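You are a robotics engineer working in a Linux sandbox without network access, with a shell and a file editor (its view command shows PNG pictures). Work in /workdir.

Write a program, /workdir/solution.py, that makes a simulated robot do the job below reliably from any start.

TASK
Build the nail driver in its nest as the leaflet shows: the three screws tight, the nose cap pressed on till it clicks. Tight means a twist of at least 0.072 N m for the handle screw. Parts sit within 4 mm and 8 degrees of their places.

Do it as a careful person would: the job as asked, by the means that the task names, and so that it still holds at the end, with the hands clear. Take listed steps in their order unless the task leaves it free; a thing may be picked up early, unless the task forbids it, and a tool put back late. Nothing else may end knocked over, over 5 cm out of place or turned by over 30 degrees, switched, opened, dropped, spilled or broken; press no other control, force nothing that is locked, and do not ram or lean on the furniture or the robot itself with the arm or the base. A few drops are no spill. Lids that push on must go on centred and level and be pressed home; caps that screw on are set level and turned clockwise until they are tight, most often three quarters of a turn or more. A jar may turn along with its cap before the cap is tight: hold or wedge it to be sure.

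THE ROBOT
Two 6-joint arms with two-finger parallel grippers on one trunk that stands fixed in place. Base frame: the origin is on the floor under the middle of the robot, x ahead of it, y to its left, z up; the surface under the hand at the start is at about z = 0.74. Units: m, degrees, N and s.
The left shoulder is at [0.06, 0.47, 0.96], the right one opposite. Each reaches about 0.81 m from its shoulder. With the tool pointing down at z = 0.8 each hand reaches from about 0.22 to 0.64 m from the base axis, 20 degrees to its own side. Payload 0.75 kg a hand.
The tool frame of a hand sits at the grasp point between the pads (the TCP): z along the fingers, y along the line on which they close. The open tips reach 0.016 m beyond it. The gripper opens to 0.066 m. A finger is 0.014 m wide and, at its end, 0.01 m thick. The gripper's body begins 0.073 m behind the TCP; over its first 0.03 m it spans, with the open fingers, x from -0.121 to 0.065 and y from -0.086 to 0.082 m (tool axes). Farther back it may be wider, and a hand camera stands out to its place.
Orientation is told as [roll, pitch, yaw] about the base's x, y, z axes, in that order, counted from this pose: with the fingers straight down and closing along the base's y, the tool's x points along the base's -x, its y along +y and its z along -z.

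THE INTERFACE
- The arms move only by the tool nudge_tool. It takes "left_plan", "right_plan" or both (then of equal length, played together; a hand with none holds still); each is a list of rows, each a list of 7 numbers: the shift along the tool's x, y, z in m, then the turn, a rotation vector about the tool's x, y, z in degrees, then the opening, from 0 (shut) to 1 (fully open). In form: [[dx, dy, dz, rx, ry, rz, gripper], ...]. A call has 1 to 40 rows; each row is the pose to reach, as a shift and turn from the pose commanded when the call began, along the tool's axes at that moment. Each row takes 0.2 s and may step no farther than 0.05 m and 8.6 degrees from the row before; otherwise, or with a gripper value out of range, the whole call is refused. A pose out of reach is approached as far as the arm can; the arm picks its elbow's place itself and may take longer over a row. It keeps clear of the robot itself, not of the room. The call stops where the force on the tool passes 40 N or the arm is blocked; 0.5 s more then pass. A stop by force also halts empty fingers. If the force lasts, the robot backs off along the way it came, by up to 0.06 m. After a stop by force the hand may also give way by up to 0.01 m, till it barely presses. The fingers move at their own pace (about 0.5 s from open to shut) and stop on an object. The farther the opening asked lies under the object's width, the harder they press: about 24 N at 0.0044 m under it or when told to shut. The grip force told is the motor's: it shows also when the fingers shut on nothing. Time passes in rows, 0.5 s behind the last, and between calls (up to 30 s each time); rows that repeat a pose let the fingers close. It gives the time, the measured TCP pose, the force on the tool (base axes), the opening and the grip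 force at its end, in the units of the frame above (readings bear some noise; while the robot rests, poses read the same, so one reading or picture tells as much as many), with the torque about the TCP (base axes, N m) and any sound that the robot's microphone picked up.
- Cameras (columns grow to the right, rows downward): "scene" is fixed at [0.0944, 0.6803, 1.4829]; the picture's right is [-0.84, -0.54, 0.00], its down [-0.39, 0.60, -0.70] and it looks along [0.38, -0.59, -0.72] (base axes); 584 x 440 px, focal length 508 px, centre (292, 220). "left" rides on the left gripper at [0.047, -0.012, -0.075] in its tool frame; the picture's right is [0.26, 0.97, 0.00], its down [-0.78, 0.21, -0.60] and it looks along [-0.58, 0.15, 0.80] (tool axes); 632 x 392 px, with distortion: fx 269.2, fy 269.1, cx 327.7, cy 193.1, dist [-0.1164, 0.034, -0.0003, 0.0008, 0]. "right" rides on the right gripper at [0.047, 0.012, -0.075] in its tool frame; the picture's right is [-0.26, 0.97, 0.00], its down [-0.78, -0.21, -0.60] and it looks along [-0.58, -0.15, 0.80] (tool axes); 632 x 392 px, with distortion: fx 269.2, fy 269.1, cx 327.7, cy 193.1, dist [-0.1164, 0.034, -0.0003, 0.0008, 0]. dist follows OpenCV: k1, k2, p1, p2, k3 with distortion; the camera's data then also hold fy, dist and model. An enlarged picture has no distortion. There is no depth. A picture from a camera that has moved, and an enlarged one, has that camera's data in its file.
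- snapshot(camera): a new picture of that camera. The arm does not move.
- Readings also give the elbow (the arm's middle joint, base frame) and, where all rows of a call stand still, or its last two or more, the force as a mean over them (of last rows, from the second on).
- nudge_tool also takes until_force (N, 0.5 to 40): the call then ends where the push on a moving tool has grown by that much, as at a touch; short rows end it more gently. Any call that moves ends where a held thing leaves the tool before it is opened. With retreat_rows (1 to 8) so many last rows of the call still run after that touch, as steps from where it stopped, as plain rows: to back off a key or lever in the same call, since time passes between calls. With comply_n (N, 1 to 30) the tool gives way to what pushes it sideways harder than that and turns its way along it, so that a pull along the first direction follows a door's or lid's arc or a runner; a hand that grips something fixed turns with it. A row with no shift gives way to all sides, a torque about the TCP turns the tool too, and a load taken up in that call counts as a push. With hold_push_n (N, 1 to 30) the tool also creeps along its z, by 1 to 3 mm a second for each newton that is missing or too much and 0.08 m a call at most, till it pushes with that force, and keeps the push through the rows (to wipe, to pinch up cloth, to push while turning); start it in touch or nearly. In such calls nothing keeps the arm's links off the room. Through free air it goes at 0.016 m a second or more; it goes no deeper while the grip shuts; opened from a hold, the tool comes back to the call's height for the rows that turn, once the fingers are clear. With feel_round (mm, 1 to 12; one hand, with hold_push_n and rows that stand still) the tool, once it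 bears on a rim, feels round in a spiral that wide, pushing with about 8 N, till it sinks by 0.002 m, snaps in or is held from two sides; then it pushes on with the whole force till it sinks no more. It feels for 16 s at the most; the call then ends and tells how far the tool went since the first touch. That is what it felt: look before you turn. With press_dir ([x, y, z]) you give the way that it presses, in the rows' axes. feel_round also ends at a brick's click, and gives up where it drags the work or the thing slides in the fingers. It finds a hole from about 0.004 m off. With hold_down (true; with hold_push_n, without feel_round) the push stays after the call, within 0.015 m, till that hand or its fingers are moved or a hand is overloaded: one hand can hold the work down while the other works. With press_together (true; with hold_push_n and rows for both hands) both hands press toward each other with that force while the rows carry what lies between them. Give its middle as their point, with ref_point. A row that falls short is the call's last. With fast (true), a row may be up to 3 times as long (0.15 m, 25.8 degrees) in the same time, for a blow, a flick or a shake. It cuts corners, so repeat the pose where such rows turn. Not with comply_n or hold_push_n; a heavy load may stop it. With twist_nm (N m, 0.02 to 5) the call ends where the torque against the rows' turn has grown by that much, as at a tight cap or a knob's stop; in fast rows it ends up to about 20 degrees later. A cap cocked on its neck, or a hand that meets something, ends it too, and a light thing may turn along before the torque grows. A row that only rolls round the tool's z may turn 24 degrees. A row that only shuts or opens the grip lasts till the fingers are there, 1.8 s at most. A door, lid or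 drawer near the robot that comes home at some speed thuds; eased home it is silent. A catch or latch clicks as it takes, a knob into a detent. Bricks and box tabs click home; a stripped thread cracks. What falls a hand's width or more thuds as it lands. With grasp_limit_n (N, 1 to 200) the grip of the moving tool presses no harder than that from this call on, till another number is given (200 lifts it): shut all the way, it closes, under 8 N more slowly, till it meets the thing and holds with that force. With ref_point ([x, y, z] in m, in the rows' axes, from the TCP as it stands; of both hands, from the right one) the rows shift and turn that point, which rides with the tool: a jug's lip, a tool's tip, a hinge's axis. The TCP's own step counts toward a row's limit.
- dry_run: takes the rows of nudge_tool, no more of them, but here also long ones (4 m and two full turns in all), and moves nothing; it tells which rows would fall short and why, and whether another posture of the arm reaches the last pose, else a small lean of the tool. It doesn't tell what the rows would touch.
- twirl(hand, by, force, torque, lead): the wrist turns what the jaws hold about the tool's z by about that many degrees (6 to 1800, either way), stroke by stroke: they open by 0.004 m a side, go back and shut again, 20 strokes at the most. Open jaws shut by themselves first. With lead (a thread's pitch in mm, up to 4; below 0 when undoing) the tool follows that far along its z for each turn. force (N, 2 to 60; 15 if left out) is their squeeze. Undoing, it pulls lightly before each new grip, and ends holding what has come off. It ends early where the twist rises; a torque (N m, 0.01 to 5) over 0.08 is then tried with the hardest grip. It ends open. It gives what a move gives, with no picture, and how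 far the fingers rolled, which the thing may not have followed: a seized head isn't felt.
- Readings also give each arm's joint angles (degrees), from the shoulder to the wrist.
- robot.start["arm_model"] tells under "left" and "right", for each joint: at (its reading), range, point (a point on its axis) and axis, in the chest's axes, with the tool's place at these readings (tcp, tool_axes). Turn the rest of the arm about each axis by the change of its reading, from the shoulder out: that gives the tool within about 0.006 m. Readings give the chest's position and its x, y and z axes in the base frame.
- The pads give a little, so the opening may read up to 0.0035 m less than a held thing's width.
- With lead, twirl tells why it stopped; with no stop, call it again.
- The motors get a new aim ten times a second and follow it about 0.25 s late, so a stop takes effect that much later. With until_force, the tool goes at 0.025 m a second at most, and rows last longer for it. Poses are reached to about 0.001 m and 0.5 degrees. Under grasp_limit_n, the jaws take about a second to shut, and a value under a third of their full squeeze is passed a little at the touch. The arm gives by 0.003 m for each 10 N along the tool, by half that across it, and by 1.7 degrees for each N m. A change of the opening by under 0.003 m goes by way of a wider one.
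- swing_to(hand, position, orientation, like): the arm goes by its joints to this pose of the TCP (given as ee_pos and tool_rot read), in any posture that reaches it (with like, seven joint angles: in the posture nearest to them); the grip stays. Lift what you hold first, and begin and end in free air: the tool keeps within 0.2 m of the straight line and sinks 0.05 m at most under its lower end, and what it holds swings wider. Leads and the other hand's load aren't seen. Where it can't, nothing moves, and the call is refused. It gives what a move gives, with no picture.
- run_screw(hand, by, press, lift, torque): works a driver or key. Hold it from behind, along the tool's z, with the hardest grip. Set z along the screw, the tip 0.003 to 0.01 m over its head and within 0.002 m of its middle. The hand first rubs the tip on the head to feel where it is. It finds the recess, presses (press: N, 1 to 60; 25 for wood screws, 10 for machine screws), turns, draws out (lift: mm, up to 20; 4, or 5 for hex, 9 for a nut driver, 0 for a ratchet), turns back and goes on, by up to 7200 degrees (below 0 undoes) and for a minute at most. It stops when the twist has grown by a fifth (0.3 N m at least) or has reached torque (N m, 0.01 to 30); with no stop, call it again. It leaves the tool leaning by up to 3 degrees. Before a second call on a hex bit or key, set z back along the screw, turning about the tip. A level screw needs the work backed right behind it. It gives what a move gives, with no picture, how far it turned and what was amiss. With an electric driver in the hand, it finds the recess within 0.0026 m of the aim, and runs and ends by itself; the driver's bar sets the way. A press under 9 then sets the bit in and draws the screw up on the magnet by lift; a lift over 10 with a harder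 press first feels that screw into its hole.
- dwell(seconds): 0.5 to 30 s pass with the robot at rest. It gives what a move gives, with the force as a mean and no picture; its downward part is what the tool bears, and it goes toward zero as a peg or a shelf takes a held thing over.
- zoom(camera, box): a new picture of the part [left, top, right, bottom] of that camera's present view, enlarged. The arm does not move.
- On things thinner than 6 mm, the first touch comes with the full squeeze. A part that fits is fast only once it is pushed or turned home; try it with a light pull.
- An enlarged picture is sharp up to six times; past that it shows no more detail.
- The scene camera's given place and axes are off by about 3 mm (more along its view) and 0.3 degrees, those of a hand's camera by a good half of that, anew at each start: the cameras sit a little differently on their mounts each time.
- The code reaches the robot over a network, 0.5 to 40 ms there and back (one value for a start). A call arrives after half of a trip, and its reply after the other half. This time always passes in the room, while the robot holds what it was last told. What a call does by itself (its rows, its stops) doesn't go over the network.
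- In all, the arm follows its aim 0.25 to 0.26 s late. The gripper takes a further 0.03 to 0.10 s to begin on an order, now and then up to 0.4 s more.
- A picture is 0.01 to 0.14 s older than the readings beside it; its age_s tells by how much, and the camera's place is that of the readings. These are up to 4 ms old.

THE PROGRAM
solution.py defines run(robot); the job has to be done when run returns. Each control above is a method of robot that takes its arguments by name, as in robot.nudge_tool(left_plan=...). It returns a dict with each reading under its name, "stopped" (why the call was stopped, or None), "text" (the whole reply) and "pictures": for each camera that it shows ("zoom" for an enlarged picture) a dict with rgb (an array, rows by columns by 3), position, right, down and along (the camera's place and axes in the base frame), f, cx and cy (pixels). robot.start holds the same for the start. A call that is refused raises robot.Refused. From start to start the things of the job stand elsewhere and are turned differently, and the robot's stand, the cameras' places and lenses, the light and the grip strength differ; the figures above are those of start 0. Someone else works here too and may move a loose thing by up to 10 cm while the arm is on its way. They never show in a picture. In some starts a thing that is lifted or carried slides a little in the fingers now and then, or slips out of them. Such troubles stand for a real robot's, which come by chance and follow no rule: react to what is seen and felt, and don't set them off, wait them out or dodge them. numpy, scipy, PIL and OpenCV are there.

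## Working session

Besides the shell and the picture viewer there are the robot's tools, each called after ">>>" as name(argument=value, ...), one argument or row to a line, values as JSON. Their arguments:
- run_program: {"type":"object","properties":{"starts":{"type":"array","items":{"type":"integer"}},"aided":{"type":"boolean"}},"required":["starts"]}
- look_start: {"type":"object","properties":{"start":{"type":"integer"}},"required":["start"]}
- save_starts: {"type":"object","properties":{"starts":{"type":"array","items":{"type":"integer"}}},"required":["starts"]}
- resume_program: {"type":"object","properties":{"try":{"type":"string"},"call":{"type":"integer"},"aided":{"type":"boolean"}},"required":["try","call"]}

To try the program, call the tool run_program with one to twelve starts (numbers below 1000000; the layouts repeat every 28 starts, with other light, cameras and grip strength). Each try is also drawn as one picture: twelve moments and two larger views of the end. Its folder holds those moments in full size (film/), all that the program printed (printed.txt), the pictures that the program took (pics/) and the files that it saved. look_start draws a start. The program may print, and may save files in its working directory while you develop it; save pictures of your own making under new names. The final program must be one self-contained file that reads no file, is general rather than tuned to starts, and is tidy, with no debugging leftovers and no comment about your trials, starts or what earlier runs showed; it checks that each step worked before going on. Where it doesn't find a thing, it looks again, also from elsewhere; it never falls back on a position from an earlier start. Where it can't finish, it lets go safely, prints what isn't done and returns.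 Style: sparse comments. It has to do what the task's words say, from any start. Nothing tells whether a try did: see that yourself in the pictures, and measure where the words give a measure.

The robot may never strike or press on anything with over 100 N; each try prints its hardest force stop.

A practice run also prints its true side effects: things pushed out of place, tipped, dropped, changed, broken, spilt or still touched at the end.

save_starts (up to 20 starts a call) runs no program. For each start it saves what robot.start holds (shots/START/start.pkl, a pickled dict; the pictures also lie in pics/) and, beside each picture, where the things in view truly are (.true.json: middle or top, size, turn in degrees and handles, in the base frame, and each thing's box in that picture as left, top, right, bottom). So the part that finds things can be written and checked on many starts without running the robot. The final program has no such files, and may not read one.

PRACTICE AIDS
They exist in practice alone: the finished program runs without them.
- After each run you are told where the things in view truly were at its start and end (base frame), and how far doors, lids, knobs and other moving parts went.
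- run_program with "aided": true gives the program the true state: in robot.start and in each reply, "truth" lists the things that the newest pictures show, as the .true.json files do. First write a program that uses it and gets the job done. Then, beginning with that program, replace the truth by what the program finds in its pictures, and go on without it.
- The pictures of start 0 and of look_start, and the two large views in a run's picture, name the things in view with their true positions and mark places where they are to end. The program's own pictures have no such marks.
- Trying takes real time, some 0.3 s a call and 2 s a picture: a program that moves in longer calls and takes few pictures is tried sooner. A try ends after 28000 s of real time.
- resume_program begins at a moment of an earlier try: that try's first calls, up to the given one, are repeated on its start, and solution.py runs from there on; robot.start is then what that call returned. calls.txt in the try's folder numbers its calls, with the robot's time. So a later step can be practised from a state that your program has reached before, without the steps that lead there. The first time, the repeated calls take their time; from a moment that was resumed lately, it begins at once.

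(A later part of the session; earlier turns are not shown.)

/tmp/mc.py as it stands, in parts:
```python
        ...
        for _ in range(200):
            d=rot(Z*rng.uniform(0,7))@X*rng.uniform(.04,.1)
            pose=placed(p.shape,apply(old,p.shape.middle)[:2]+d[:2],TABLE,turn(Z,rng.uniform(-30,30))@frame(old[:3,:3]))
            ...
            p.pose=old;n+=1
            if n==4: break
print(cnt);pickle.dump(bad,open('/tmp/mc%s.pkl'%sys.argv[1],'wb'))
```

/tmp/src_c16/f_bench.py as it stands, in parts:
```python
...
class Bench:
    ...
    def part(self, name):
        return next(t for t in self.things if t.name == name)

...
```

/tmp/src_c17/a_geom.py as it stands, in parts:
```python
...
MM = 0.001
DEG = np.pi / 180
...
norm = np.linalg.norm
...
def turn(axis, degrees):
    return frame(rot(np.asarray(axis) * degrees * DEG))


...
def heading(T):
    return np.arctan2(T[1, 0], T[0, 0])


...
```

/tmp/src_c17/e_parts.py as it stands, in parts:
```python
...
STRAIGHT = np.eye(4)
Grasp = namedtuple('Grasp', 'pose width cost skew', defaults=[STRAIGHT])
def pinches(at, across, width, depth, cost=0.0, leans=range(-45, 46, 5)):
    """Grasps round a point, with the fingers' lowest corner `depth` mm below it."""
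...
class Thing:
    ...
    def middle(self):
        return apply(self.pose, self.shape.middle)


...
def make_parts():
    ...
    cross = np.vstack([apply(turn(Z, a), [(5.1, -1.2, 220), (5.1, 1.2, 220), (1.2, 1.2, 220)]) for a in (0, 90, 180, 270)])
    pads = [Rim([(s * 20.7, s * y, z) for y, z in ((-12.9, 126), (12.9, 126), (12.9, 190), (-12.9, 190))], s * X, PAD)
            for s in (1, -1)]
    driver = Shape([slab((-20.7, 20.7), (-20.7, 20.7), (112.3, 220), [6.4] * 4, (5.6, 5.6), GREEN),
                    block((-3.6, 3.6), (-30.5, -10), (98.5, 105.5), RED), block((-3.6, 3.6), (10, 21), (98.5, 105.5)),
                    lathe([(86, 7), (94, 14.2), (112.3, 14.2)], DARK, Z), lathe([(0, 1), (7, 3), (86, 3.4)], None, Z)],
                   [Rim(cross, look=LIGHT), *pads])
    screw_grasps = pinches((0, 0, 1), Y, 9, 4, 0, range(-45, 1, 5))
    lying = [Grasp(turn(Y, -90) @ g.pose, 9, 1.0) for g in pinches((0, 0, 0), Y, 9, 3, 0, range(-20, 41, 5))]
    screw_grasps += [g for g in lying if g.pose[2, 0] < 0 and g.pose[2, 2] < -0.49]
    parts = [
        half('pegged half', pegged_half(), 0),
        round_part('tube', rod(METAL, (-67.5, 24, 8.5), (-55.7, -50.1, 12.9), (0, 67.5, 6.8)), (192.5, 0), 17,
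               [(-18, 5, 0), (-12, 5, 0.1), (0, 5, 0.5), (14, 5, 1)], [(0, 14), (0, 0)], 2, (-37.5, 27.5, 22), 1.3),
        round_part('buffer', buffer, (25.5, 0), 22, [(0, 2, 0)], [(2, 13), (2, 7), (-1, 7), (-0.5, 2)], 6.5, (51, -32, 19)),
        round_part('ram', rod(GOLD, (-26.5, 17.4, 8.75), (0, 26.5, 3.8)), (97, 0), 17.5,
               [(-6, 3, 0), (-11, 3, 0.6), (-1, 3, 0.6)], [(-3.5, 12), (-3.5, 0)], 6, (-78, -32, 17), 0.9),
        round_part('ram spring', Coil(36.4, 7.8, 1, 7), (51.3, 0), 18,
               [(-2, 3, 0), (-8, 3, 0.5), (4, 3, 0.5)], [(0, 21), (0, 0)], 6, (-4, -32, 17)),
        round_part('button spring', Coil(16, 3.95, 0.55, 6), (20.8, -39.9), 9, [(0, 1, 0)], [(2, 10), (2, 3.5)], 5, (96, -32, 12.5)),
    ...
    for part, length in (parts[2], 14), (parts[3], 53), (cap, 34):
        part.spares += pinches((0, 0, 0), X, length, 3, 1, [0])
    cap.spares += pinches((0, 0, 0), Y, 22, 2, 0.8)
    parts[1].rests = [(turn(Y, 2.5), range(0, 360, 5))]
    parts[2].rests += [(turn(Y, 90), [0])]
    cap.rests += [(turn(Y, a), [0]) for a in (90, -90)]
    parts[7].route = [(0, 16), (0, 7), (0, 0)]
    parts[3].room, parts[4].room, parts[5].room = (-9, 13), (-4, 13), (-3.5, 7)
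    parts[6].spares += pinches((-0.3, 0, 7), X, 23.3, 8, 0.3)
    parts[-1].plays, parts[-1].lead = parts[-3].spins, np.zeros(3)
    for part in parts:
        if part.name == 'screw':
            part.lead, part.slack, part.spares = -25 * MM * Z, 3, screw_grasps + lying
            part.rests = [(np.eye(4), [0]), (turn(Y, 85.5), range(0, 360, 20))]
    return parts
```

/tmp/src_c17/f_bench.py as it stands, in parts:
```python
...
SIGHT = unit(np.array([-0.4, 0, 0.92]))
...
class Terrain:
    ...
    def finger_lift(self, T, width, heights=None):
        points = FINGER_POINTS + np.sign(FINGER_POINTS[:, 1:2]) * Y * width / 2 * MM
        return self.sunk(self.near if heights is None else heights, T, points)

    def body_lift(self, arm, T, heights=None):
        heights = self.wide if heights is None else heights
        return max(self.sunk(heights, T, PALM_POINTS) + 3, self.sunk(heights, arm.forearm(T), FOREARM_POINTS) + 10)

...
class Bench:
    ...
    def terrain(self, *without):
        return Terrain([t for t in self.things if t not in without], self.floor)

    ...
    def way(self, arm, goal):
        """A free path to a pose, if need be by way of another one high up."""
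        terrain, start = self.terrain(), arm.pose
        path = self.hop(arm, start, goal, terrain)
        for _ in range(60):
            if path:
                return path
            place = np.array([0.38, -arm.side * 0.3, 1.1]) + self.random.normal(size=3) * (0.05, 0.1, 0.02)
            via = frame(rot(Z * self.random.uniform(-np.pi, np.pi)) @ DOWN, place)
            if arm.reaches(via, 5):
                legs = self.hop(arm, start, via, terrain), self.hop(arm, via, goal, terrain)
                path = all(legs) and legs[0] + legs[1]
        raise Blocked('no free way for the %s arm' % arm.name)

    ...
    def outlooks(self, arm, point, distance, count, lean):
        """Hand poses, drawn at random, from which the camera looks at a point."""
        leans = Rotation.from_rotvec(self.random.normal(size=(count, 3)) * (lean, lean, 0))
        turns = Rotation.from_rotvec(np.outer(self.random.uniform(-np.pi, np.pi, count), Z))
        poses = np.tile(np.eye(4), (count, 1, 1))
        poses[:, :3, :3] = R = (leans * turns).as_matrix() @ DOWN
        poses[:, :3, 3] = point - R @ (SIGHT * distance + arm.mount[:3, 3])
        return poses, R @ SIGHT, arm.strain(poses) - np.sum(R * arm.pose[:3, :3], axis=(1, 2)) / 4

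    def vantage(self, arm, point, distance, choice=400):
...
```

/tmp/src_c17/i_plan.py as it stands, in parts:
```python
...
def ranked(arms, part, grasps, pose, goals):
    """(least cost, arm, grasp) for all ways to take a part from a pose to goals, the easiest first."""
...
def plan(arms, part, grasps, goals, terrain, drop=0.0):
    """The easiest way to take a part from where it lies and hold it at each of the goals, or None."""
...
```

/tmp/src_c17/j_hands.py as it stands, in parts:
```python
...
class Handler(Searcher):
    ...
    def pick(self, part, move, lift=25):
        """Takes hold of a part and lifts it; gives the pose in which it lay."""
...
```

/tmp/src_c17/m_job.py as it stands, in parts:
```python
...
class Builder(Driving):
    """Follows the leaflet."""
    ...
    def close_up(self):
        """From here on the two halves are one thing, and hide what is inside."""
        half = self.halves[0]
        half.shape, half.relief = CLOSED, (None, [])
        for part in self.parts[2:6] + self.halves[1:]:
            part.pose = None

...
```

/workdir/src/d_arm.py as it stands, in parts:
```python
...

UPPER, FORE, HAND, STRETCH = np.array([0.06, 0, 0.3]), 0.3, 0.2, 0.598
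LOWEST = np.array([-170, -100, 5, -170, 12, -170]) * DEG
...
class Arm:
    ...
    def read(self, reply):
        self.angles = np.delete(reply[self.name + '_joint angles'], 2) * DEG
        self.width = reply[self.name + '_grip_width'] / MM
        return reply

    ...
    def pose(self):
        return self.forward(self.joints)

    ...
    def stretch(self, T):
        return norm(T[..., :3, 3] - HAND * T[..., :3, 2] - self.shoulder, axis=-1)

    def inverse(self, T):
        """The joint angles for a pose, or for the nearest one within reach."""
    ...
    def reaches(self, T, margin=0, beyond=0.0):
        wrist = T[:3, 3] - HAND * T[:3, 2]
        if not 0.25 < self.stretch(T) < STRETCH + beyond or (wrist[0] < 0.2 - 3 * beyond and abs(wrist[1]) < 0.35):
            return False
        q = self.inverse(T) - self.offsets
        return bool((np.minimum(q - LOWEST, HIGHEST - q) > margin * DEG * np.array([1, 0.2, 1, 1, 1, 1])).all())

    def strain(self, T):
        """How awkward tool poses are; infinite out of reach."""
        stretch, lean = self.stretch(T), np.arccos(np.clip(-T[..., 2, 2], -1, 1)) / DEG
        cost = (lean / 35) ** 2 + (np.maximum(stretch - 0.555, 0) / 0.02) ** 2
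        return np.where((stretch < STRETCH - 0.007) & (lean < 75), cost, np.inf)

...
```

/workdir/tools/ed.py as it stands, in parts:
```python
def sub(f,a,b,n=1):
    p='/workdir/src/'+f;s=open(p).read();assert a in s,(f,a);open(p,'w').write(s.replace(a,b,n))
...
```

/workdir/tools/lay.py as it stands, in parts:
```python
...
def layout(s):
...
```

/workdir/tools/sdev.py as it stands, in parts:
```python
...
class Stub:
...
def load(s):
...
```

```bash
cd /workdir; cat > /tmp/t1.py <<'E'
exec(open('/workdir/tools/lay.py').read())
def restore(f):
    B=Builder(Stub());st=pickle.load(open(f,'rb'))
    for t,d in zip(B.things,st['things']): t.__dict__.update(d)
    for a,d in zip(B.arms,st['arms']):
        a.__dict__.update(d)
        if d['held'] is not None: a.held=B.things[d['held']]
    B.__dict__.update(st['B'])
    if B.parts[7].fitted: B.close_up()
    return B
if __name__=='__main__':
    B=restore('runs/045_start1015/state_end.pkl');p=B.parts[6]
    print(p.middle,heading(p.pose)/DEG,B.leaflet.pose[:3,3],heading(B.leaflet.pose)/DEG)
    def test(B,p,name,g):
        t=time.time();m=plan(B.arms,p,g,[],B.terrain(p));print(name,m and (m.arm.name,round(m.cost,1),m.pick.tool[:3,2].round(2),'%.3f'%m.arm.stretch(m.pick.tool),m.pick.gap,m.pick.lift),'%.1fs'%(time.time()-t), 'least',ranked(B.arms,p,g,p.pose,[])[0][0])
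    test(B,p,'spares',p.spares)
    L=range(-60,61,5)
    g=pinches((5,0,7),Y,20,6,0,L)+pinches((-0.3,0,7),X,23.3,8,.3,L)
    test(B,p,'lean60',g)
    gs=[k._replace(skew=turn(Z,a)) for k in g for a in (-20,-10,10,20)]
    test(B,p,'skew',gs)
    B=restore('runs/045_start1032/state_screw1.pkl');E=restore('runs/045_start1032/state_end.pkl')
    for k in (8,9,10):
        print(E.parts[k].fitted,E.parts[k].middle)
        if not E.parts[k].fitted and E.parts[k].middle[1]<-.4: p=B.parts[k];p.pose=E.parts[k].pose
    print(p.pose,B.driver.middle,heading(B.rack.pose)/DEG)
    test(B,p,'spares',p.spares)
    lying=[Grasp(turn(Y,-90)@g.pose,9,1.0) for g in pinches((0,0,0),Y,9,3,0,range(-50,56,5))]
    test(B,p,'lying',lying)
    for g in lying[:len(lying)]:
        for arm in [B.right]:
            T=p.pose@p.spins@g.pose;c=arm.strain(T);k=np.argmin(c)
            if np.isfinite(c[k]):
                T=T[k];terr=B.terrain(p);print(T[:3,2].round(2),T[:3,0].round(1),'%.3f'%arm.stretch(T),arm.reaches(T,4),(arm.inverse(T)/DEG).round(),'%.0f %.0f'%(terr.finger_lift(T,15),terr.body_lift(arm,T)))
E
python /tmp/t1.py 2>&1 | tail -62 | cut -c1-200
```

```text
[0.65 0.01 0.75] 43.08067646681865 [ 0.7  -0.22  0.74] 4.630483723736669
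spares None 2.2s least inf
lean60 None 0.0s least 3.9709553319470583
skew None 0.0s least 3.7289085738545773
True [0.35 0.06 0.77]
False [ 0.33 -0.46  0.74]
False [ 0.28 -0.06  0.76]
[[-0.06 -0.61 -0.79  0.32]
 [ 0.05 -0.79  0.61 -0.46]
 [-1.    0.    0.08  0.74]
 [ 0.    0.    0.    1.  ]] [ 0.38 -0.41  0.86] -77.10015669684206
spares None 4.6s least 1.000204081632653
lying None 3.9s least 1.000204081632653
[-0.64  0.5  -0.58] [ 0.5 -0.4 -0.8] 0.421 False [ -13.   45.  103.   20.   84. -167.] 23 27
[-0.6   0.46 -0.65] [ 0.5 -0.4 -0.8] 0.407 False [ -12.   42.  107.   20.   79. -167.] 34 148
[-0.55  0.43 -0.71] [ 0.6 -0.4 -0.7] 0.393 False [ -11.   38.  110.   19.   73. -166.] 35 151
[-0.5   0.39 -0.77] [ 0.6 -0.5 -0.6] 0.379 False [ -10.   35.  114.   18.   68. -165.] 28 152
[-0.45  0.35 -0.82] [ 0.7 -0.5 -0.6] 0.364 True [  -9.   32.  117.   18.   63. -164.] 28 152
[-0.39  0.3  -0.87] [ 0.7 -0.5 -0.5] 0.349 True [  -8.   29.  121.   17.   57. -163.] 34 152
[-0.33  0.25 -0.91] [ 0.7 -0.6 -0.4] 0.335 True [  -6.   26.  124.   16.   52. -161.] 28 149
[-0.26  0.2  -0.94] [ 0.7 -0.6 -0.3] 0.320 True [  -5.   24.  128.   14.   46. -159.] 31 147
[-0.2   0.15 -0.97] [ 0.8 -0.6 -0.3] 0.305 True [  -3.   21.  131.   13.   41. -156.] 25 145
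[-0.13  0.1  -0.99] [ 0.8 -0.6 -0.2] 0.290 True [  -1.   19.  134.   10.   35. -152.] 23 142
[-0.06  0.05 -1.  ] [ 0.8 -0.6 -0.1] 0.276 True [   1.   17.  137.    6.   29. -146.] 14 140
[ 0.01 -0.01 -1.  ] [ 0.8 -0.6  0. ] 0.262 True [   4.   16.  140.   -1.   24. -138.] 12 138
[ 0.08 -0.06 -1.  ] [ 0.8 -0.6  0.1] 0.248 False [   7.   15.  143.  -12.   19. -125.] 2 139
[ 0.14 -0.11 -0.98] [ 0.8 -0.6  0.2] 0.236 False [  10.   14.  146.  -30.   15. -104.] -2 139
[ 0.21 -0.16 -0.96] [ 0.8 -0.6  0.3] 0.224 False [ 13.  14. 148. -56.  14. -75.] -2 137
[ 0.28 -0.21 -0.94] [ 0.7 -0.6  0.4] 0.214 False [ 17.  15. 150. -80.  17. -48.] -2 136
[ 0.34 -0.26 -0.9 ] [ 0.7 -0.6  0.4] 0.205 False [ 21.  16. 152. -95.  22. -29.] -1 131
[ 0.4  -0.31 -0.86] [ 0.7 -0.5  0.5] 0.198 False [  25.   18.  153. -103.   27.  -17.] -1 -10
[ 0.46 -0.35 -0.81] [ 0.6 -0.5  0.6] 0.193 False [  29.   21.  154. -107.   34.   -8.] -1 -12
[ 0.51 -0.4  -0.76] [ 0.6 -0.5  0.6] 0.191 False [  33.   25.  155. -108.   40.   -1.] -1 0
[ 0.56 -0.44 -0.7 ] [ 0.6 -0.4  0.7] 0.191 False [  38.   29.  155. -108.   46.    4.] -1 7
[ 0.61 -0.47 -0.64] [ 0.5 -0.4  0.8] 0.193 False [  41.   33.  154. -106.   52.    9.] -1 19
[ 0.56 -0.44 -0.7 ] [-0.6  0.4 -0.7] 0.190 False [  36.   27.  155. -108.   46. -177.] -1 -7
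[ 0.51 -0.4  -0.76] [-0.6  0.5 -0.6] 0.191 False [  32.   23.  155. -108.   40.  177.] -1 -17
[ 0.46 -0.35 -0.81] [-0.6  0.5 -0.6] 0.194 False [  28.   20.  154. -106.   33.  170.] -1 -12
[ 0.4  -0.31 -0.86] [-0.7  0.5 -0.5] 0.200 False [  23.   17.  153. -102.   27.  161.] -1 129
[ 0.34 -0.26 -0.9 ] [-0.7  0.6 -0.4] 0.208 False [ 19.  16. 151. -93.  21. 148.] -1 135
[ 0.28 -0.21 -0.94] [-0.7  0.6 -0.4] 0.217 False [ 16.  14. 149. -78.  17. 129.] -1 135
[ 0.21 -0.16 -0.96] [-0.8  0.6 -0.3] 0.228 False [ 12.  14. 147. -54.  15. 102.] -2 138
[ 0.14 -0.11 -0.98] [-0.8  0.6 -0.2] 0.240 False [  9.  14. 145. -29.  16.  74.] 5 139
[ 0.08 -0.06 -1.  ] [-0.8  0.6 -0.1] 0.253 True [  6.  15. 142. -11.  19.  54.] 10 139
[ 0.01 -0.01 -1.  ] [-0.8  0.6 -0. ] 0.266 True [  3.  16. 139.  -1.  24.  41.] 18 138
[-0.06  0.05 -1.  ] [-0.8  0.6  0.1] 0.280 True [  1.  18. 136.   6.  30.  33.] 24 141
[-0.13  0.1  -0.99] [-0.8  0.6  0.2] 0.295 True [ -2.  20. 133.  10.  35.  28.] 29 143
[-0.2   0.15 -0.97] [-0.8  0.6  0.3] 0.310 True [ -4.  22. 130.  12.  41.  24.] 26 146
[-0.26  0.2  -0.94] [-0.7  0.6  0.3] 0.324 True [ -5.  24. 127.  14.  47.  21.] 34 150
[-0.33  0.25 -0.91] [-0.7  0.6  0.4] 0.339 True [ -7.  27. 123.  16.  52.  19.] 29 150
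[-0.39  0.3  -0.87] [-0.7  0.5  0.5] 0.354 True [ -8.  30. 120.  17.  58.  17.] 34 151
[-0.45  0.35 -0.82] [-0.7  0.5  0.6] 0.369 True [ -9.  33. 116.  18.  63.  16.] 29 152
[-0.5   0.39 -0.77] [-0.6  0.5  0.6] 0.383 True [-11.  36. 113.  18.  68.  15.] 35 152
[-0.55  0.43 -0.71] [-0.6  0.4  0.7] 0.397 True [-11.  39. 109.  19.  74.  14.] 35 151
[-0.6   0.46 -0.65] [-0.5  0.4  0.8] 0.411 True [-12.  43. 106.  19.  79.  13.] 34 149
[-0.64  0.5  -0.58] [-0.5  0.4  0.8] 0.425 True [-13.  46. 102.  20.  84.  13.] 30 32
[-0.68  0.53 -0.51] [-0.4  0.3  0.9] 0.437 True [-14.  50.  99.  21.  89.  12.] -1 40
```

```bash
cd /workdir; python - <<'E'
import pickle
s=pickle.load(open('shots/0/start.pkl','rb'))
m=s['arm_model']['left']
for k,v in m.items():
    if isinstance(v,list) and isinstance(v[0],dict):
        for j in v: print(j)
    else: print(k,v)
E
grep -h "has moved" runs/0[34]*/log.txt | cut -c1-200 | head -20
```

```text
347 867s LOST button Lost the button has moved [([0.651, 0.007, 0.747], 0, 41.0)]
468 1196s LOST screw Lost the screw has moved [([0.412, -0.308, 0.754], 0, 118.0), ([0.443, -0.368, 0.754], 0, -160.0), ([0.366, -0.263, 0.754], 0, -178.0)]
465 1089s LOST screw Lost the screw has moved [([0.355, 0.056, 0.774], 0, -113.0), ([0.282, -0.063, 0.76], 0, 95.0), ([0.336, -0.463, 0.743], 84, -148.0)]Traceback (most recent call last):
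  File "<stdin>", line 3, in <module>
KeyError: 'arm_model'
```

```bash
cd /workdir; grep -rl "arm_model" --include=*.txt --include=*.py --include=*.json runs/00* tools src 2>/dev/null | head -3; ls runs | head -5; grep -h -i "range" runs/00[12]*/printed.txt | cut -c1-900 | head -3; for d in runs/0[34][0-9]_*; do grep -H "LOST.*has moved\|LOST.*missed" $d/log.txt 2>/dev/null | cut -c6-150; done | head -30
```

```text
runs/003_start1/printed.txt
runs/007_start0/solution.py
003_start1
004_start0
005_start15
005_start20
005_start5
045_start1015/log.txt:347 867s LOST button Lost the button has moved [([0.651, 0.007, 0.747], 0, 41.0)]
045_start1019/log.txt:373 831s LOST button Lost the fingers missed the button [([0.542, -0.11, 0.747], 0, -146.0)]
045_start1027/log.txt:468 1196s LOST screw Lost the screw has moved [([0.412, -0.308, 0.754], 0, 118.0), ([0.443, -0.368, 0.754], 0, -160.0), ([0
045_start1032/log.txt:465 1089s LOST screw Lost the screw has moved [([0.355, 0.056, 0.774], 0, -113.0), ([0.282, -0.063, 0.76], 0, 95.0), ([0.33
045_start1033/log.txt:265 595s LOST ram Lost the fingers missed the ram [([0.411, -0.027, 0.763], 90, 0.0)]grep: runs/00[12]*/printed.txt: No such file or directory
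```

```bash
cd /workdir; grep -o "'range': \[[^]]*\]" runs/003_start1/printed.txt | head -7; head -c 700 runs/003_start1/printed.txt; echo; for d in runs/0[34][0-9]_*; do grep -H "has moved\|LOST" $d/log.txt 2>/dev/null | cut -c6-130; done | grep -v "^045" | head -40
```

```text
'range': [[-175.0, 175.0]
'range': [[-175.0, 175.0]
/workdir/runs/003_start1 ['.link', 'solution.py', 'printed.txt', 'pics']
{'stopped': None, 'time': 0.0, 'left_ee_pos': [0.3463, 0.0749, 0.9776], 'left_tool_rot': [0.7, 0.4, -0.1], 'left_ft_force': [-0.6, 0.6, -0.1], 'left_moment': [0.03, 0.03, 0.02], 'left_grip_width': 0.0662, 'left_finger_force': 0.1, 'left_joint angles': [54.1, 27.5, 0.0, 66.6, 0.0, 86.7, 54.0], 'left_elbow': [0.1734, 0.3154, 1.2003], 'right_ee_pos': [0.3652, -0.2053, 1.0532], 'right_tool_rot': [-0.4, 0.4, 0.0], 'right_ft_force': [0.1, -0.5, 0.4], 'right_moment': [-0.05, 0.02, 0.01], 'right_grip_width': 0.0658, 'right_finger_force': 0.2, 'right_joint angles': [41.0, 9.0, 0.0, 79.9, -0.1, 91.7, 40.9], 'right_elbow': [0.1415
031_start58/log.txt:166 246s LOST tube [([0.541, -0.202, 0.762], 90, -17.0)]
031_start58/log.txt:412 617s LOST button [([0.497, 0.248, 0.747], 0, 101.0)]
031_start66/log.txt:279 409s LOST screw [([0.387, 0.115, 0.743], 84, -154.0), ([0.401, -0.018, 0.749], 84, 138.0), ([0.334, -
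031_start66/log.txt:529 814s LOST screw [([0.387, 0.115, 0.743], 84, -154.0), ([0.401, -0.018, 0.749], 84, 138.0), ([0.334, -
031_start66/log.txt:554 850s LOST screw [([0.387, 0.115, 0.743], 84, -154.0), ([0.401, -0.018, 0.749], 84, 138.0), ([0.334, -
031_start66/log.txt:761 1153s LOST screw [([0.387, 0.115, 0.743], 84, -154.0), ([0.401, -0.018, 0.749], 84, 138.0), ([0.334, 
034_start28/log.txt:164 338s LOST screw [([0.321, 0.12, 0.76], 0, -27.0), ([0.367, 0.149, 0.754], 0, 133.0), ([0.372, -0.152,
034_start28/log.txt:292 556s LOST drilled half [([0.442, 0.317, 0.749], 0, 172.0)]
035_start100/log.txt:129 447s LOST screw [([0.346, 0.115, 0.76], 0, -14.0), ([0.265, -0.085, 0.754], 0, 61.0), ([0.413, -0.13
035_start100/log.txt:344 974s LOST button spring [([0.479, -0.177, 0.753], 90, 3.0)]
035_start100/log.txt:410 1083s LOST button spring [([0.281, -0.289, 0.744], 90, 32.0)]
035_start103/log.txt:442 1419s LOST ram spring [([0.552, -0.27, 0.757], 90, -3.0)]
035_start103/log.txt:461 1444s LOST ram spring [([0.551, -0.27, 0.757], 90, -3.0)]
035_start84/log.txt:270 769s LOST screw [([0.321, 0.12, 0.76], 0, -27.0), ([0.369, 0.15, 0.754], 0, 127.0), ([0.372, -0.152, 
035_start84/log.txt:561 1323s LOST ram [([0.507, -0.036, 0.784], 90, -3.0)]
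035_start84/log.txt:849 1981s LOST ram spring [([0.412, 0.057, 0.762], 76, -165.0)]
035_start86/log.txt:326 936s LOST ram [([0.42, -0.081, 0.802], 94, 8.0)]
035_start89/log.txt:513 1301s LOST button spring [([0.575, -0.214, 0.753], 90, 7.0)]
035_start93/log.txt:159 600s LOST screw [([0.332, -0.111, 0.76], 0, 78.0), ([0.321, -0.026, 0.76], 0, -68.0), ([0.341, -0.147
035_start93/log.txt:320 934s LOST ram [([0.479, -0.152, 0.757], 90, 10.0)]
035_start95/log.txt:765 2106s LOST ram spring [([0.412, -0.08, 0.768], 139, 138.0)]
038_start118/log.txt:191 1230s LOST pegged half Lost(<<run_path>.Part object at 0x7fd502425940>) [([0.365, 0.2, 0.777], 0, -6
038_start118/log.txt:489 2176s LOST button Lost(<<run_path>.Part object at 0x7fd5023e9b50>) [([0.521, 0.16, 0.747], 0, -99.0)
038_start118/log.txt:506 2222s LOST button Lost(<<run_path>.Part object at 0x7fd5023e9b50>) [([0.522, 0.159, 0.747], 0, -98.0
038_start126/log.txt:375 1933s LOST cap Lost(<<run_path>.Part object at 0x7ff37f7ef1d0>) [([0.413, -0.241, 0.766], 88, -5.0)]
038_start132/log.txt:351 1736s LOST ram Lost(<<run_path>.Part object at 0x7f7d2130cc30>) [([0.413, -0.139, 0.763], 89, -15.0)
038_start132/log.txt:365 1769s LOST ram Lost(<<run_path>.Part object at 0x7f7d2130cc30>) [([0.412, -0.14, 0.763], 89, -176.0)
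038_start132/log.txt:499 2318s LOST ram Lost(<<run_path>.Part object at 0x7f7d2130cc30>) [([0.413, -0.151, 0.762], 98, 151.0)
038_start139/log.txt:138 1079s LOST tube Lost(<<run_path>.Part object at 0x7ff13bb7a850>) [([0.612, -0.252, 0.789], 90, -7.0)
039_start140/log.txt:371 1320s LOST ram Lost  [([0.412, 0.023, 0.763], 90, 180.0)]
039_start140/log.txt:382 1342s LOST ram Lost  [([0.412, 0.022, 0.763], 90, -180.0)]
039_start140/log.txt:396 1369s LOST ram Lost  [([0.412, 0.021, 0.763], 90, -180.0)]
039_start140/log.txt:405 1386s LOST ram Lost  [([0.412, 0.02, 0.763], 90, -180.0)]
039_start140/log.txt:420 1431s LOST ram Lost  [([0.412, 0.02, 0.763], 90, -180.0)]
039_start140/log.txt:430 1450s LOST ram Lost  [([0.412, 0.019, 0.763], 90, 180.0)]
039_start140/log.txt:443 1474s LOST ram Lost  [([0.412, 0.019, 0.763], 90, -179.0)]
039_start140/log.txt:455 1496s LOST ram Lost  [([0.412, 0.018, 0.763], 90, -180.0)]
039_start142/log.txt:249 861s LOST ram Lost  [([0.412, -0.076, 0.763], 90, 0.0)]
039_start142/log.txt:261 882s LOST ram Lost  [([0.413, -0.076, 0.763], 90, 0.0)]
039_start142/log.txt:273 904s LOST ram Lost  [([0.413, -0.076, 0.763], 90, -180.0)]
```

```bash
cd /workdir; sed -i 's/rng.uniform(.04,.1)/.1/; s/if n==4: break/if n==6: break/' /tmp/mc.py; (timeout 550 python /tmp/mc.py 2) > /tmp/mc0.txt 2>&1 & (timeout 550 python /tmp/mc.py 3 > /tmp/mc1.txt 2>&1); wait; cat /tmp/mc0.txt /tmp/mc1.txt; grep -E "inspect screw|FIND screw|LOST" runs/045_start1027/log.txt | cut -c1-170
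```

```text
24 screw [ 206. -487.  754.] 169 up d 0.252 driver [ 382. -407.]
26 button [651.  -7. 747.] 7 up d 0.780 driver [ 565. -454.]
Counter({('screw', True): 248, ('button', True): 83, ('drilled half', True): 80, ('pegged half', True): 75, ('screw', False): 1, ('button', False): 1})
1 drilled half [747. 245. 748.] -47 up d 0.753 driver [ 489. -421.]
3 button [619.  41. 747.] -93 up d 0.736 driver [ 432. -372.]
5 button [611.  -6. 747.] 6 up d 0.751 driver [ 467. -423.]
7 button [652.  87. 747.] 21 up d 0.737 driver [ 504. -459.]
11 drilled half [815. 175. 748.] 5 up d 0.838 driver [ 438. -454.]
11 drilled half [791. 204. 748.] -5 up d 0.806 driver [ 438. -454.]
13 button [745. 278. 747.] -164 up d 0.743 driver [ 403. -417.]
15 button [657.  93. 747.] 4 up d 0.737 driver [ 516. -317.]
15 screw [ 827. -202.  754.] 37 up d 0.838 driver [ 516. -317.]
15 screw [ 824. -185.  754.] 84 up d 0.841 driver [ 516. -317.]
15 screw [ 827. -202.  754.] 36 up d 0.838 driver [ 516. -317.]
21 button [ 561. -213.  747.] -101 up d 0.601 driver [ 453. -291.]
21 screw [617. -33. 744.] 101 lying d 0.740 driver [ 453. -291.]
21 screw [605. -71. 744.] 102 lying d 0.709 driver [ 453. -291.]
25 drilled half [733. 306. 748.] 85 up d 0.724 driver [ 420. -385.]
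27 screw [665.  -3. 754.] -105 up d 0.791 driver [ 522. -469.]
Counter({('screw', True): 238, ('pegged half', True): 81, ('drilled half', True): 80, ('button', True): 78, ('button', False): 6, ('screw', False): 6, ('drilled half', False): 4})
87 269s inspect screw [ 444.   -374.    754.45] 4 0.71 (array([ 442.71, -373.48,  754.45]), array([0., 0., 1.]))
93 286s inspect screw [ 368.   -268.    754.45] 4 0.74 (array([ 367.68, -268.4 ,  754.45]), array([0., 0., 1.]))
99 297s inspect screw [ 414.   -314.    754.45] 4 0.70 (array([ 413.07, -312.3 ,  754.45]), array([0., 0., 1.]))
468 1196s LOST screw Lost the screw has moved [([0.412, -0.308, 0.754], 0, 118.0), ([0.443, -0.368, 0.754], 0, -160.0), ([0.366, -0.263, 0.754], 0, -178.0)]
468 1196s FIND screw [ 442.71 -373.48  754.45]
474 1210s inspect screw [ 442.71 -373.48  755.  ] 4 0.72 (array([ 442.7 , -374.1 ,  754.45]), array([0., 0., 1.]))
```

```bash
cd /workdir; cat > /tmp/e3.py <<'E'
exec(open('/workdir/tools/ed.py').read())
sub('d_arm.py',"if not 0.25 < self.stretch(T) < STRETCH + beyond or","if not 0.18 < self.stretch(T) < STRETCH + beyond or")
sub('d_arm.py',"cost = (lean / 35) ** 2 + (np.maximum(stretch - 0.555, 0) / 0.02) ** 2","cost = (lean / 35) ** 2 + (np.maximum(abs(stretch - 0.425) - 0.13, 0) / 0.02) ** 2 * np.where(stretch < 0.425, 0.5, 1)")
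E
cat > /tmp/e3.py <<'E'
exec(open('/workdir/tools/ed.py').read())
sub('d_arm.py',"if not 0.25 < self.stretch(T) < STRETCH + beyond or","if not 0.18 < self.stretch(T) < STRETCH + beyond or")
sub('d_arm.py',"cost = (lean / 35) ** 2 + (np.maximum(stretch - 0.555, 0) / 0.02) ** 2","cost = (lean / 35) ** 2 + (np.maximum(stretch - 0.555, 0) / 0.02) ** 2 + 15 * (stretch < FOLDED)")
sub('d_arm.py',"UPPER, FORE, HAND, STRETCH = np.array([0.06, 0, 0.3]), 0.3, 0.2, 0.598","UPPER, FORE, HAND, STRETCH, FOLDED = np.array([0.06, 0, 0.3]), 0.3, 0.2, 0.598, 0.25")
sub('f_bench.py',"        return poses, R @ SIGHT, arm.strain(poses) - np.sum(R * arm.pose[:3, :3], axis=(1, 2)) / 4\n",
"        cost = arm.strain(poses) - np.sum(R * arm.pose[:3, :3], axis=(1, 2)) / 4\n        return poses, R @ SIGHT, np.where(arm.stretch(poses) > FOLDED, cost, np.inf)\n")
sub('f_bench.py',"            if arm.reaches(via, 5):","            if arm.reaches(via, 5) and arm.stretch(via) > FOLDED:")
sub('e_parts.py',"    parts[6].spares += pinches((-0.3, 0, 7), X, 23.3, 8, 0.3)\n",
"""    parts[6].spares += pinches((-0.3, 0, 7), X, 23.3, 8, 0.3)
    for at, across, width in ((5, 0, 7), Y, 20), ((-0.3, 0, 7), X, 23.3):
        grasps = pinches(at, across, width, 7, 3, (-55, -50, -45, -40, 40, 45, 50, 55))
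        parts[6].spares += [g._replace(skew=skew) for g in grasps for skew in (STRAIGHT, turn(Z, 20), turn(Z, -20))]
""")
sub('e_parts.py',"    lying = [Grasp(turn(Y, -90) @ g.pose, 9, 1.0) for g in pinches((0, 0, 0), Y, 9, 3, 0, range(-20, 41, 5))]\n    screw_grasps += [g for g in lying if g.pose[2, 0] < 0 and g.pose[2, 2] < -0.49]\n",
"""    lying = [Grasp(turn(Y, -90) @ g.pose, 9, 1.0) for g in pinches((0, 0, 0), Y, 9, 3, 0, range(-20, 41, 5))]
    screw_grasps += [g for g in lying if g.pose[2, 0] < 0 and g.pose[2, 2] < -0.49]
    lying += [Grasp(turn(Y, -90) @ g.pose, 9, 4.0) for g in pinches((0, 0, 0), Y, 9, 3, 0, (-50, -40, -30, 45, 50))]
""")
sub('e_parts.py',"part.lead, part.slack, part.spares = -25 * MM * Z, 3, screw_grasps + lying","part.lead, part.slack = -25 * MM * Z, 3\n            part.spares = screw_grasps + lying + pinches((0, 0, 1), Y, 9, 4, 4, (-55, -50, 15, 30, 45))")
E
python /tmp/e3.py; cat > /tmp/t2.py <<'E'
import sys
exec(open('/workdir/tools/lay.py').read())
for f in '0123':
    for s,k,pose in pickle.load(open('/tmp/mc%s.pkl'%f,'rb')):
        B,T=layout(s);p=B.parts[k];p.pose=pose;t=time.time();m=plan(B.arms,p,p.spares,[],B.terrain(p))
        print(s,p.name,(p.middle*1000).round(),round(heading(pose)/DEG),'h %.3f'%min(norm((a.shoulder-p.middle)[:2]) for a in B.arms),m and (m.arm.name,round(m.cost,1),m.pick.tool[:3,2].round(2),'%.3f'%m.arm.stretch(m.pick.tool),m.pick.gap,round(float(m.pick.lift),1)),'%.1fs'%(time.time()-t),flush=True)
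E
python /tmp/t2.py; python /tmp/t1.py 2>&1 | grep -E "^spares"
```

```text
11 drilled half [769. 172. 748.] -21 h 0.769 None 0.6s
15 screw [ 816. -168.  754.] 38 h 0.814 None 0.7s
15 screw [ 781. -171.  754.] 88 h 0.781 None 0.6s
15 screw [ 635. -209.  754.] 47 h 0.631 None 2.5s
15 screw [ 808. -224.  754.] 37 h 0.787 None 0.6s
24 screw [ 206. -487.  754.] 169 h 0.147 ('right', np.float64(4.7), array([-0.49,  0.1 , -0.87]), '0.255', 6, 0.0) 0.8s
26 button [651.  -7. 747.] 7 h 0.751 None 0.6s
1 drilled half [747. 245. 748.] -47 h 0.723 None 0.6s
3 button [619.  41. 747.] -93 h 0.704 ('left', np.float64(4.9), array([ 0.65, -0.27, -0.71]), '0.564', 10, 0.0) 0.7s
5 button [611.  -6. 747.] 6 h 0.721 ('right', np.float64(5.7), array([ 0.74,  0.36, -0.57]), '0.564', 10, 0.0) 0.6s
7 button [652.  87. 747.] 21 h 0.705 ('left', np.float64(4.9), array([ 0.47, -0.53, -0.71]), '0.566', 10, 0.0) 0.7s
11 drilled half [815. 175. 748.] 5 h 0.811 None 0.5s
11 drilled half [791. 204. 748.] -5 h 0.778 None 0.5s
13 button [745. 278. 747.] -164 h 0.712 ('left', np.float64(4.7), array([ 0.71, -0.05, -0.71]), '0.560', 10, 0.0) 0.6s
15 button [657.  93. 747.] 4 h 0.706 ('left', np.float64(5.1), array([ 0.73, -0.22, -0.64]), '0.561', 10, 0.0) 0.7s
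15 screw [ 827. -202.  754.] 37 h 0.812 None 0.7s
15 screw [ 824. -185.  754.] 84 h 0.815 None 0.7s
15 screw [ 827. -202.  754.] 36 h 0.812 None 0.7s
21 button [ 561. -213.  747.] -101 h 0.562 None 1.3s
21 screw [617. -33. 744.] 101 h 0.708 None 1.0s
21 screw [605. -71. 744.] 102 h 0.676 None 1.4s
25 drilled half [733. 306. 748.] 85 h 0.693 None 0.5s
27 screw [665.  -3. 754.] -105 h 0.764 None 0.7s
spares None 0.8s least 6.9306398524974036
spares ('right', np.float64(16.8), array([ 0.4 , -0.31, -0.86]), '0.198', 6, 0) 5.1s least 1.000204081632653
```

```bash
cd /workdir; cat src/g_survey.py
```

```text
# ---------------------------------------------------------------- finding things

CELL = 0.002
GRID = np.moveaxis(np.mgrid[0.16:0.86:CELL, -0.58:0.52:CELL], 0, -1)


def placed(shape, xy, z, attitude=np.eye(4)):
    """The pose that stands a shape, in this attitude, on level z with its middle over xy."""
    low = apply(attitude, shape.corners)[:, 2].min()
    return frame(p=np.r_[xy - apply(attitude, shape.middle)[:2], z - low]) @ attitude


def joined(*members):
    """One shape from (shape, pose) pairs."""
    return Shape([Solid(apply(T, s.corners) / MM, s.look)
                  for shape, T in members for s in shape.solids])


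class Survey:
    """Pictures taken from high up, laid over one another."""

    def __init__(self, bench, shots):
        self.bench = bench
        self.views = [bench.recall(shot) for shot in shots]
        self.masks = [view.clear() for view in self.views]

    def mosaic(self, z, images):
        """The mean of one image for each view, as they lie on the level z."""
        total, count = 0, 0.5
        for view, mask, image in zip(self.views, self.masks, images):
            back = inv(view.pose)
            plane = np.c_[back[:3, 1] * CELL, back[:3, 0] * CELL, apply(back, [*GRID[0, 0], z])]
            H = np.vstack([view.f * plane[:2] + np.outer(view.centre, plane[2]), plane[2]])
            laid = cv2.warpPerspective(cv2.blur(np.dstack([image * mask, mask]), (2, 2)), H, GRID.shape[1::-1],
                                       flags=cv2.WARP_INVERSE_MAP + cv2.INTER_LINEAR)
            laid *= (GRID @ back[2, :2] + back[2, 2] * z + back[2, 3] > 0)[..., None]
            total, count = total + laid[..., 0], count + laid[..., 1]
        return total / count

    def tinted(self, look, enough):
        """For each view, how much more than the table it shows a colour."""
        images = []
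        for view, mask in zip(self.views, self.masks):
            tint = np.log(view.soft) @ np.float32(look[:3])
            uv = np.int32(view.project(level(GRID[60:-70:4, ::4].reshape(-1, 2), TABLE)))
            u, v = uv[((uv >= 0) & (uv < view.size)).all(axis=1)].T
            table = (mask * (1 - self.plate(view)))[v, u] > 0
            tint -= np.median(tint[v, u][table]) if table.sum() > 10 else np.inf
            images.append(np.float32(np.clip(tint / enough, -0.3, 1)))
        return images

    def plate(self, view):
        nest = self.bench.nest.pose
        return view.covered([] if nest is None else [(NEST.solids[0], inv(view.pose) @ nest)])

    def specks(self, size):
        """For each view, where something up to `size` mm thick is greyer than the wood round it, or unlike the nest's plate."""
        images, band = [], np.ones((11, 11))
        for view, grey in zip(self.views, self.tinted(GREY, 0.35)):
            wide = 2 * int(size * MM * view.f / (view.pose[2, 3] - TABLE)) + 1
            odd = np.log(view.soft / (cv2.medianBlur(view.rgb, wide) + np.float32(10)))
            on_wood = np.minimum(odd @ np.float32(GREY[:3]) / 0.35, grey) * (1 - cv2.dilate(self.plate(view), band))
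            images.append(np.clip(on_wood + 2 * norm(odd, axis=2) * cv2.erode(self.plate(view), band) - 0.15, 0, 1))
        return images

    def spots(self, images, heights, size, count):
        """The places where a patch about `size` mm wide, at these heights over the table, stands out most.

        Gives (place, merit) pairs.
        """
        mosaic, sigma = np.mean([self.mosaic(TABLE + h * MM, images) for h in heights], axis=0), size * MM / CELL / 3
        n = 2 * int(size) + 9
        mosaic -= np.maximum(*[cv2.morphologyEx(mosaic, cv2.MORPH_OPEN, np.ones(line)) for line in ((1, n), (n, 1))])
        merit = cv2.GaussianBlur(mosaic, (0, 0), sigma) - 0.9 * cv2.GaussianBlur(mosaic, (0, 0), 2.5 * sigma)
        peaks = (merit > 0.01) & (merit == cv2.dilate(merit, np.ones((2 * int(sigma) + 5,) * 2))) & self.bench.on_table(GRID)
        order = np.argsort(-merit[peaks])[:count]
        return zip(GRID[peaks][order], merit[peaks][order])

    def best_views(self, shape, pose, count):
        """The views that show most of the shape, the nearer ones first."""
        seen = np.array([v.sees(shape, pose) for v in self.views])
        far = np.array([norm(v.pose[:3, 3] - apply(pose, shape.middle)) for v in self.views])
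        return [k for k in np.argsort(far - seen)[:count] if seen[k] > 0.3]

    def examine(self, shape, poses, reach, doubt=(1, 0.2)):
        """Tries the poses in the views that show them best; gives how well the shape shows, and where."""
        views, best = [self.views[k] for k in self.best_views(shape, poses[0], 4)], (0, None)
        for lead in views[:2]:
            pixels = reach * MM * lead.f / norm(lead.pose[:3, 3] - apply(poses[0], shape.middle))
            pose, start = lead.search(shape, poses, pixels)
            seen = lead.fit(shape, pose, loose(shape, pose, reach, 8), max(5, pixels / 8), start)[0]
            pose, shares, places = rested(shape, pose, seen), [], []
            for view in views:
                cov = loose(shape, pose, 2, 2) + unsure(view, pose, *doubt)
                seen, _, share = view.track(shape, [pose], cov, 4 * doubt[0])
                shares.append(share * min(1, 2 * view.sees(shape, pose)))
                places.append(untwist(inv(pose) @ seen))
            score = sum(sorted(shares)[-3:]) / max(2.5, len(shares[:3]))
            if score > best[0]:
                best = score, rested(shape, pose, pose @ twist(np.average(places, 0, np.array(shares) ** 4 + 1e-9)))
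            if score > 0.8:
                break
        return best

    def best(self, shape, groups, reach, **options):
        """How well the shape shows at best among these groups of poses, and where."""
        found = 0, None
        for poses in groups:
            found = max(found, self.examine(shape, poses, reach, **options), key=lambda f: f[0])
            if found[0] > 0.8:
                break
        return found

    def pose_of(self, shape, groups, reach, enough=0.6, **options):
        score, pose = self.best(shape, groups, reach, **options)
        log('pose_of', '%.2f' % score)
        return pose if score > enough else None

    def scan(self, part, point, reach):
        """The poses within `reach` mm of a point in which a part's outline shows best in all views together."""
        terrain, found, step = self.bench.terrain(part), [], max(1.25, part.size / 50)
        steps = np.arange(-reach, reach + 1, step) * MM
        shifts = np.dstack([*np.meshgrid(steps, steps), np.zeros((len(steps),) * 2)])
        floors = terrain.at(terrain.exact, point + shifts)
        levels, counts = np.unique(floors.round(4), return_counts=True)
        slopes = []
        for view, mask in zip(self.views, self.masks):
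            blur = 0.36 * step * MM * view.f / norm(view.pose[:3, 3] - point)
            smooth = cv2.GaussianBlur(np.log(view.soft), (0, 0), blur)
            slopes.append([cv2.Sobel(smooth, -1, *d, ksize=1, scale=-blur) * mask[..., None] for d in ((1, 0), (0, 1))])
        for ground, (attitude, angles) in itertools.product(levels[counts > 0.12 * floors.size], part.rests):
            tried = []
            for pose in turned(part.shape, placed(part.shape, point[:2], ground, attitude), angles):
                score, points = 0, 30
                for view, slope in zip(self.views, slopes):
                    P, _, normals, looks = view.edges(part.shape, inv(view.pose) @ pose, 9)
                    if len(P):
                        uv = np.float32(view.project(apply(pose, P)[:, None] + shifts.reshape(-1, 3)))
                        fall = sum(cv2.remap(s, uv, None, cv2.INTER_LINEAR) * n[:, None, None] for s, n in zip(slope, normals.T))
                        fall = np.moveaxis(fall.reshape(-1, *shifts.shape), -1, 1)
                        score, points = score + cv2.dilate(agreement(fall, looks).sum(axis=0), np.ones((2, 2))), points + len(P)
                score = score / points * (abs(cv2.erode(floors, np.ones((5, 5))) - ground) < MM)
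                tried.append((score.max(), frame(p=shifts.reshape(-1, 3)[score.argmax()]) @ pose))
            found += sorted(tried, key=lambda f: -f[0])[:3]
        found.sort(key=lambda f: -f[0])
        return [pose for merit, pose in found if merit > 0.6 * found[0][0]]

    def table_edge(self):
        floor = np.median(self.mosaic(TABLE, self.tinted(GREY, 0.4)), axis=1) > 0.4
        return GRID[np.argmin(floor), 0, 0]

    def find_nest(self):
        spots = self.spots(self.tinted(GREY, 0.5), [6], 170, 5)
        poses = (placed(NEST, xy, TABLE + 0.005, turn(Z, -90)) for xy, _ in spots)
        pose = self.pose_of(NEST, (turned(NEST, T, range(-12, 13, 6)) for T in poses), 80, 0.7, doubt=(10, 3))
        return None if pose is None else flat(*pose[:2, 3], TABLE + PLATE, heading(pose))

    def find_leaflet(self):
        white = (self.mosaic(TABLE, self.tinted(GREY, 0.5)) > 0.5) & (GRID[..., 0] > self.bench.nest.middle[0] + 0.1)
        _, labels, stats, _ = cv2.connectedComponentsWithStats(cv2.morphologyEx(np.uint8(white), cv2.MORPH_OPEN, np.ones((3, 3))))
        groups = []
        for label in 1 + np.argsort(-stats[1:, cv2.CC_STAT_AREA])[:2]:
            points = GRID[labels == label]
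            y = np.mean(np.percentile(points[:, 1], (3, 97)))
            x = points[abs(points[:, 1] - y) < 0.03, 0].min(initial=1)
            groups.append([flat(x, y, TABLE, a * DEG) for a in range(-24, 25, 3)])
        return self.pose_of(LEAFLET, groups, 90, 0.5)

    def find_driver(self):
        """The electric screwdriver, as it stands in its block."""
        shape = joined((self.bench.driver.shape, np.eye(4)), (RACK, np.eye(4)))
        spots = self.spots(self.tinted(GREEN, 0.6), [130, 170, 210], 42, 3)
        return self.pose_of(shape, ([flat(*xy, TABLE + 0.006, a * DEG) for a in range(0, 360, 8)] for xy, _ in spots), 25, 0.5)

    def find_board(self):
        """The board, by the parts that still lie in their cradles."""
        parts = [p for p in self.bench.parts if p.cradle is not None and p.cradled]
        shape = joined((Shape(BOARD.solids[:1]), np.eye(4)), *[(p.shape, p.cradle) for p in parts])
        anchor = max(parts, key=lambda p: p.name == 'ram')
        spots = self.spots(self.tinted(anchor.look, 0.6), [17], 20, 8)
        back = frame(p=-anchor.cradle[:3, 3] * (1, 1, 0))
        return self.pose_of(shape, ([flat(*xy, TABLE, a * DEG) @ back for a in range(0, 360, 8)] for xy, _ in spots), 20, 0.45)

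    def find_stand(self):
        spots = self.spots(self.tinted(WOOD, 0.4), [21], 60, 6)
        return self.pose_of(STAND, (turned(STAND, placed(STAND, xy, TABLE), range(0, 360, 8)) for xy, _ in spots), 60, 0.6)

    def candidates(self, part, count):
        """Where a loose part may be, in any way that it can rest: groups of poses, the likeliest first."""
        terrain, groups = self.bench.terrain(part), []
        images = self.specks(25 if part.size > 100 else 11) if part.look in (METAL, CHROME) else self.tinted(part.look, 0.6)
        for attitude, angles in part.rests:
            *sides, height = np.ptp(apply(attitude, part.shape.corners), axis=0) / MM
            heights = [0.45 * height, 0.7 * height, height] if height > 25 else [0.7 * height]
            for xy, merit in self.spots(images, heights, 0.8 * np.sqrt(np.prod(sides)), count):
                ground = terrain.at(terrain.exact, xy)
                ground = ground if ground < TABLE + 0.009 else TABLE
                groups.append((merit, turned(part.shape, placed(part.shape, xy, ground, attitude), angles)))
        groups.sort(key=lambda g: -g[0])
        return [poses for _, poses in groups]

    def find_part(self, part):
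        return self.pose_of(part.shape, self.candidates(part, 5), 8 + part.size / 4, 0.6)
```

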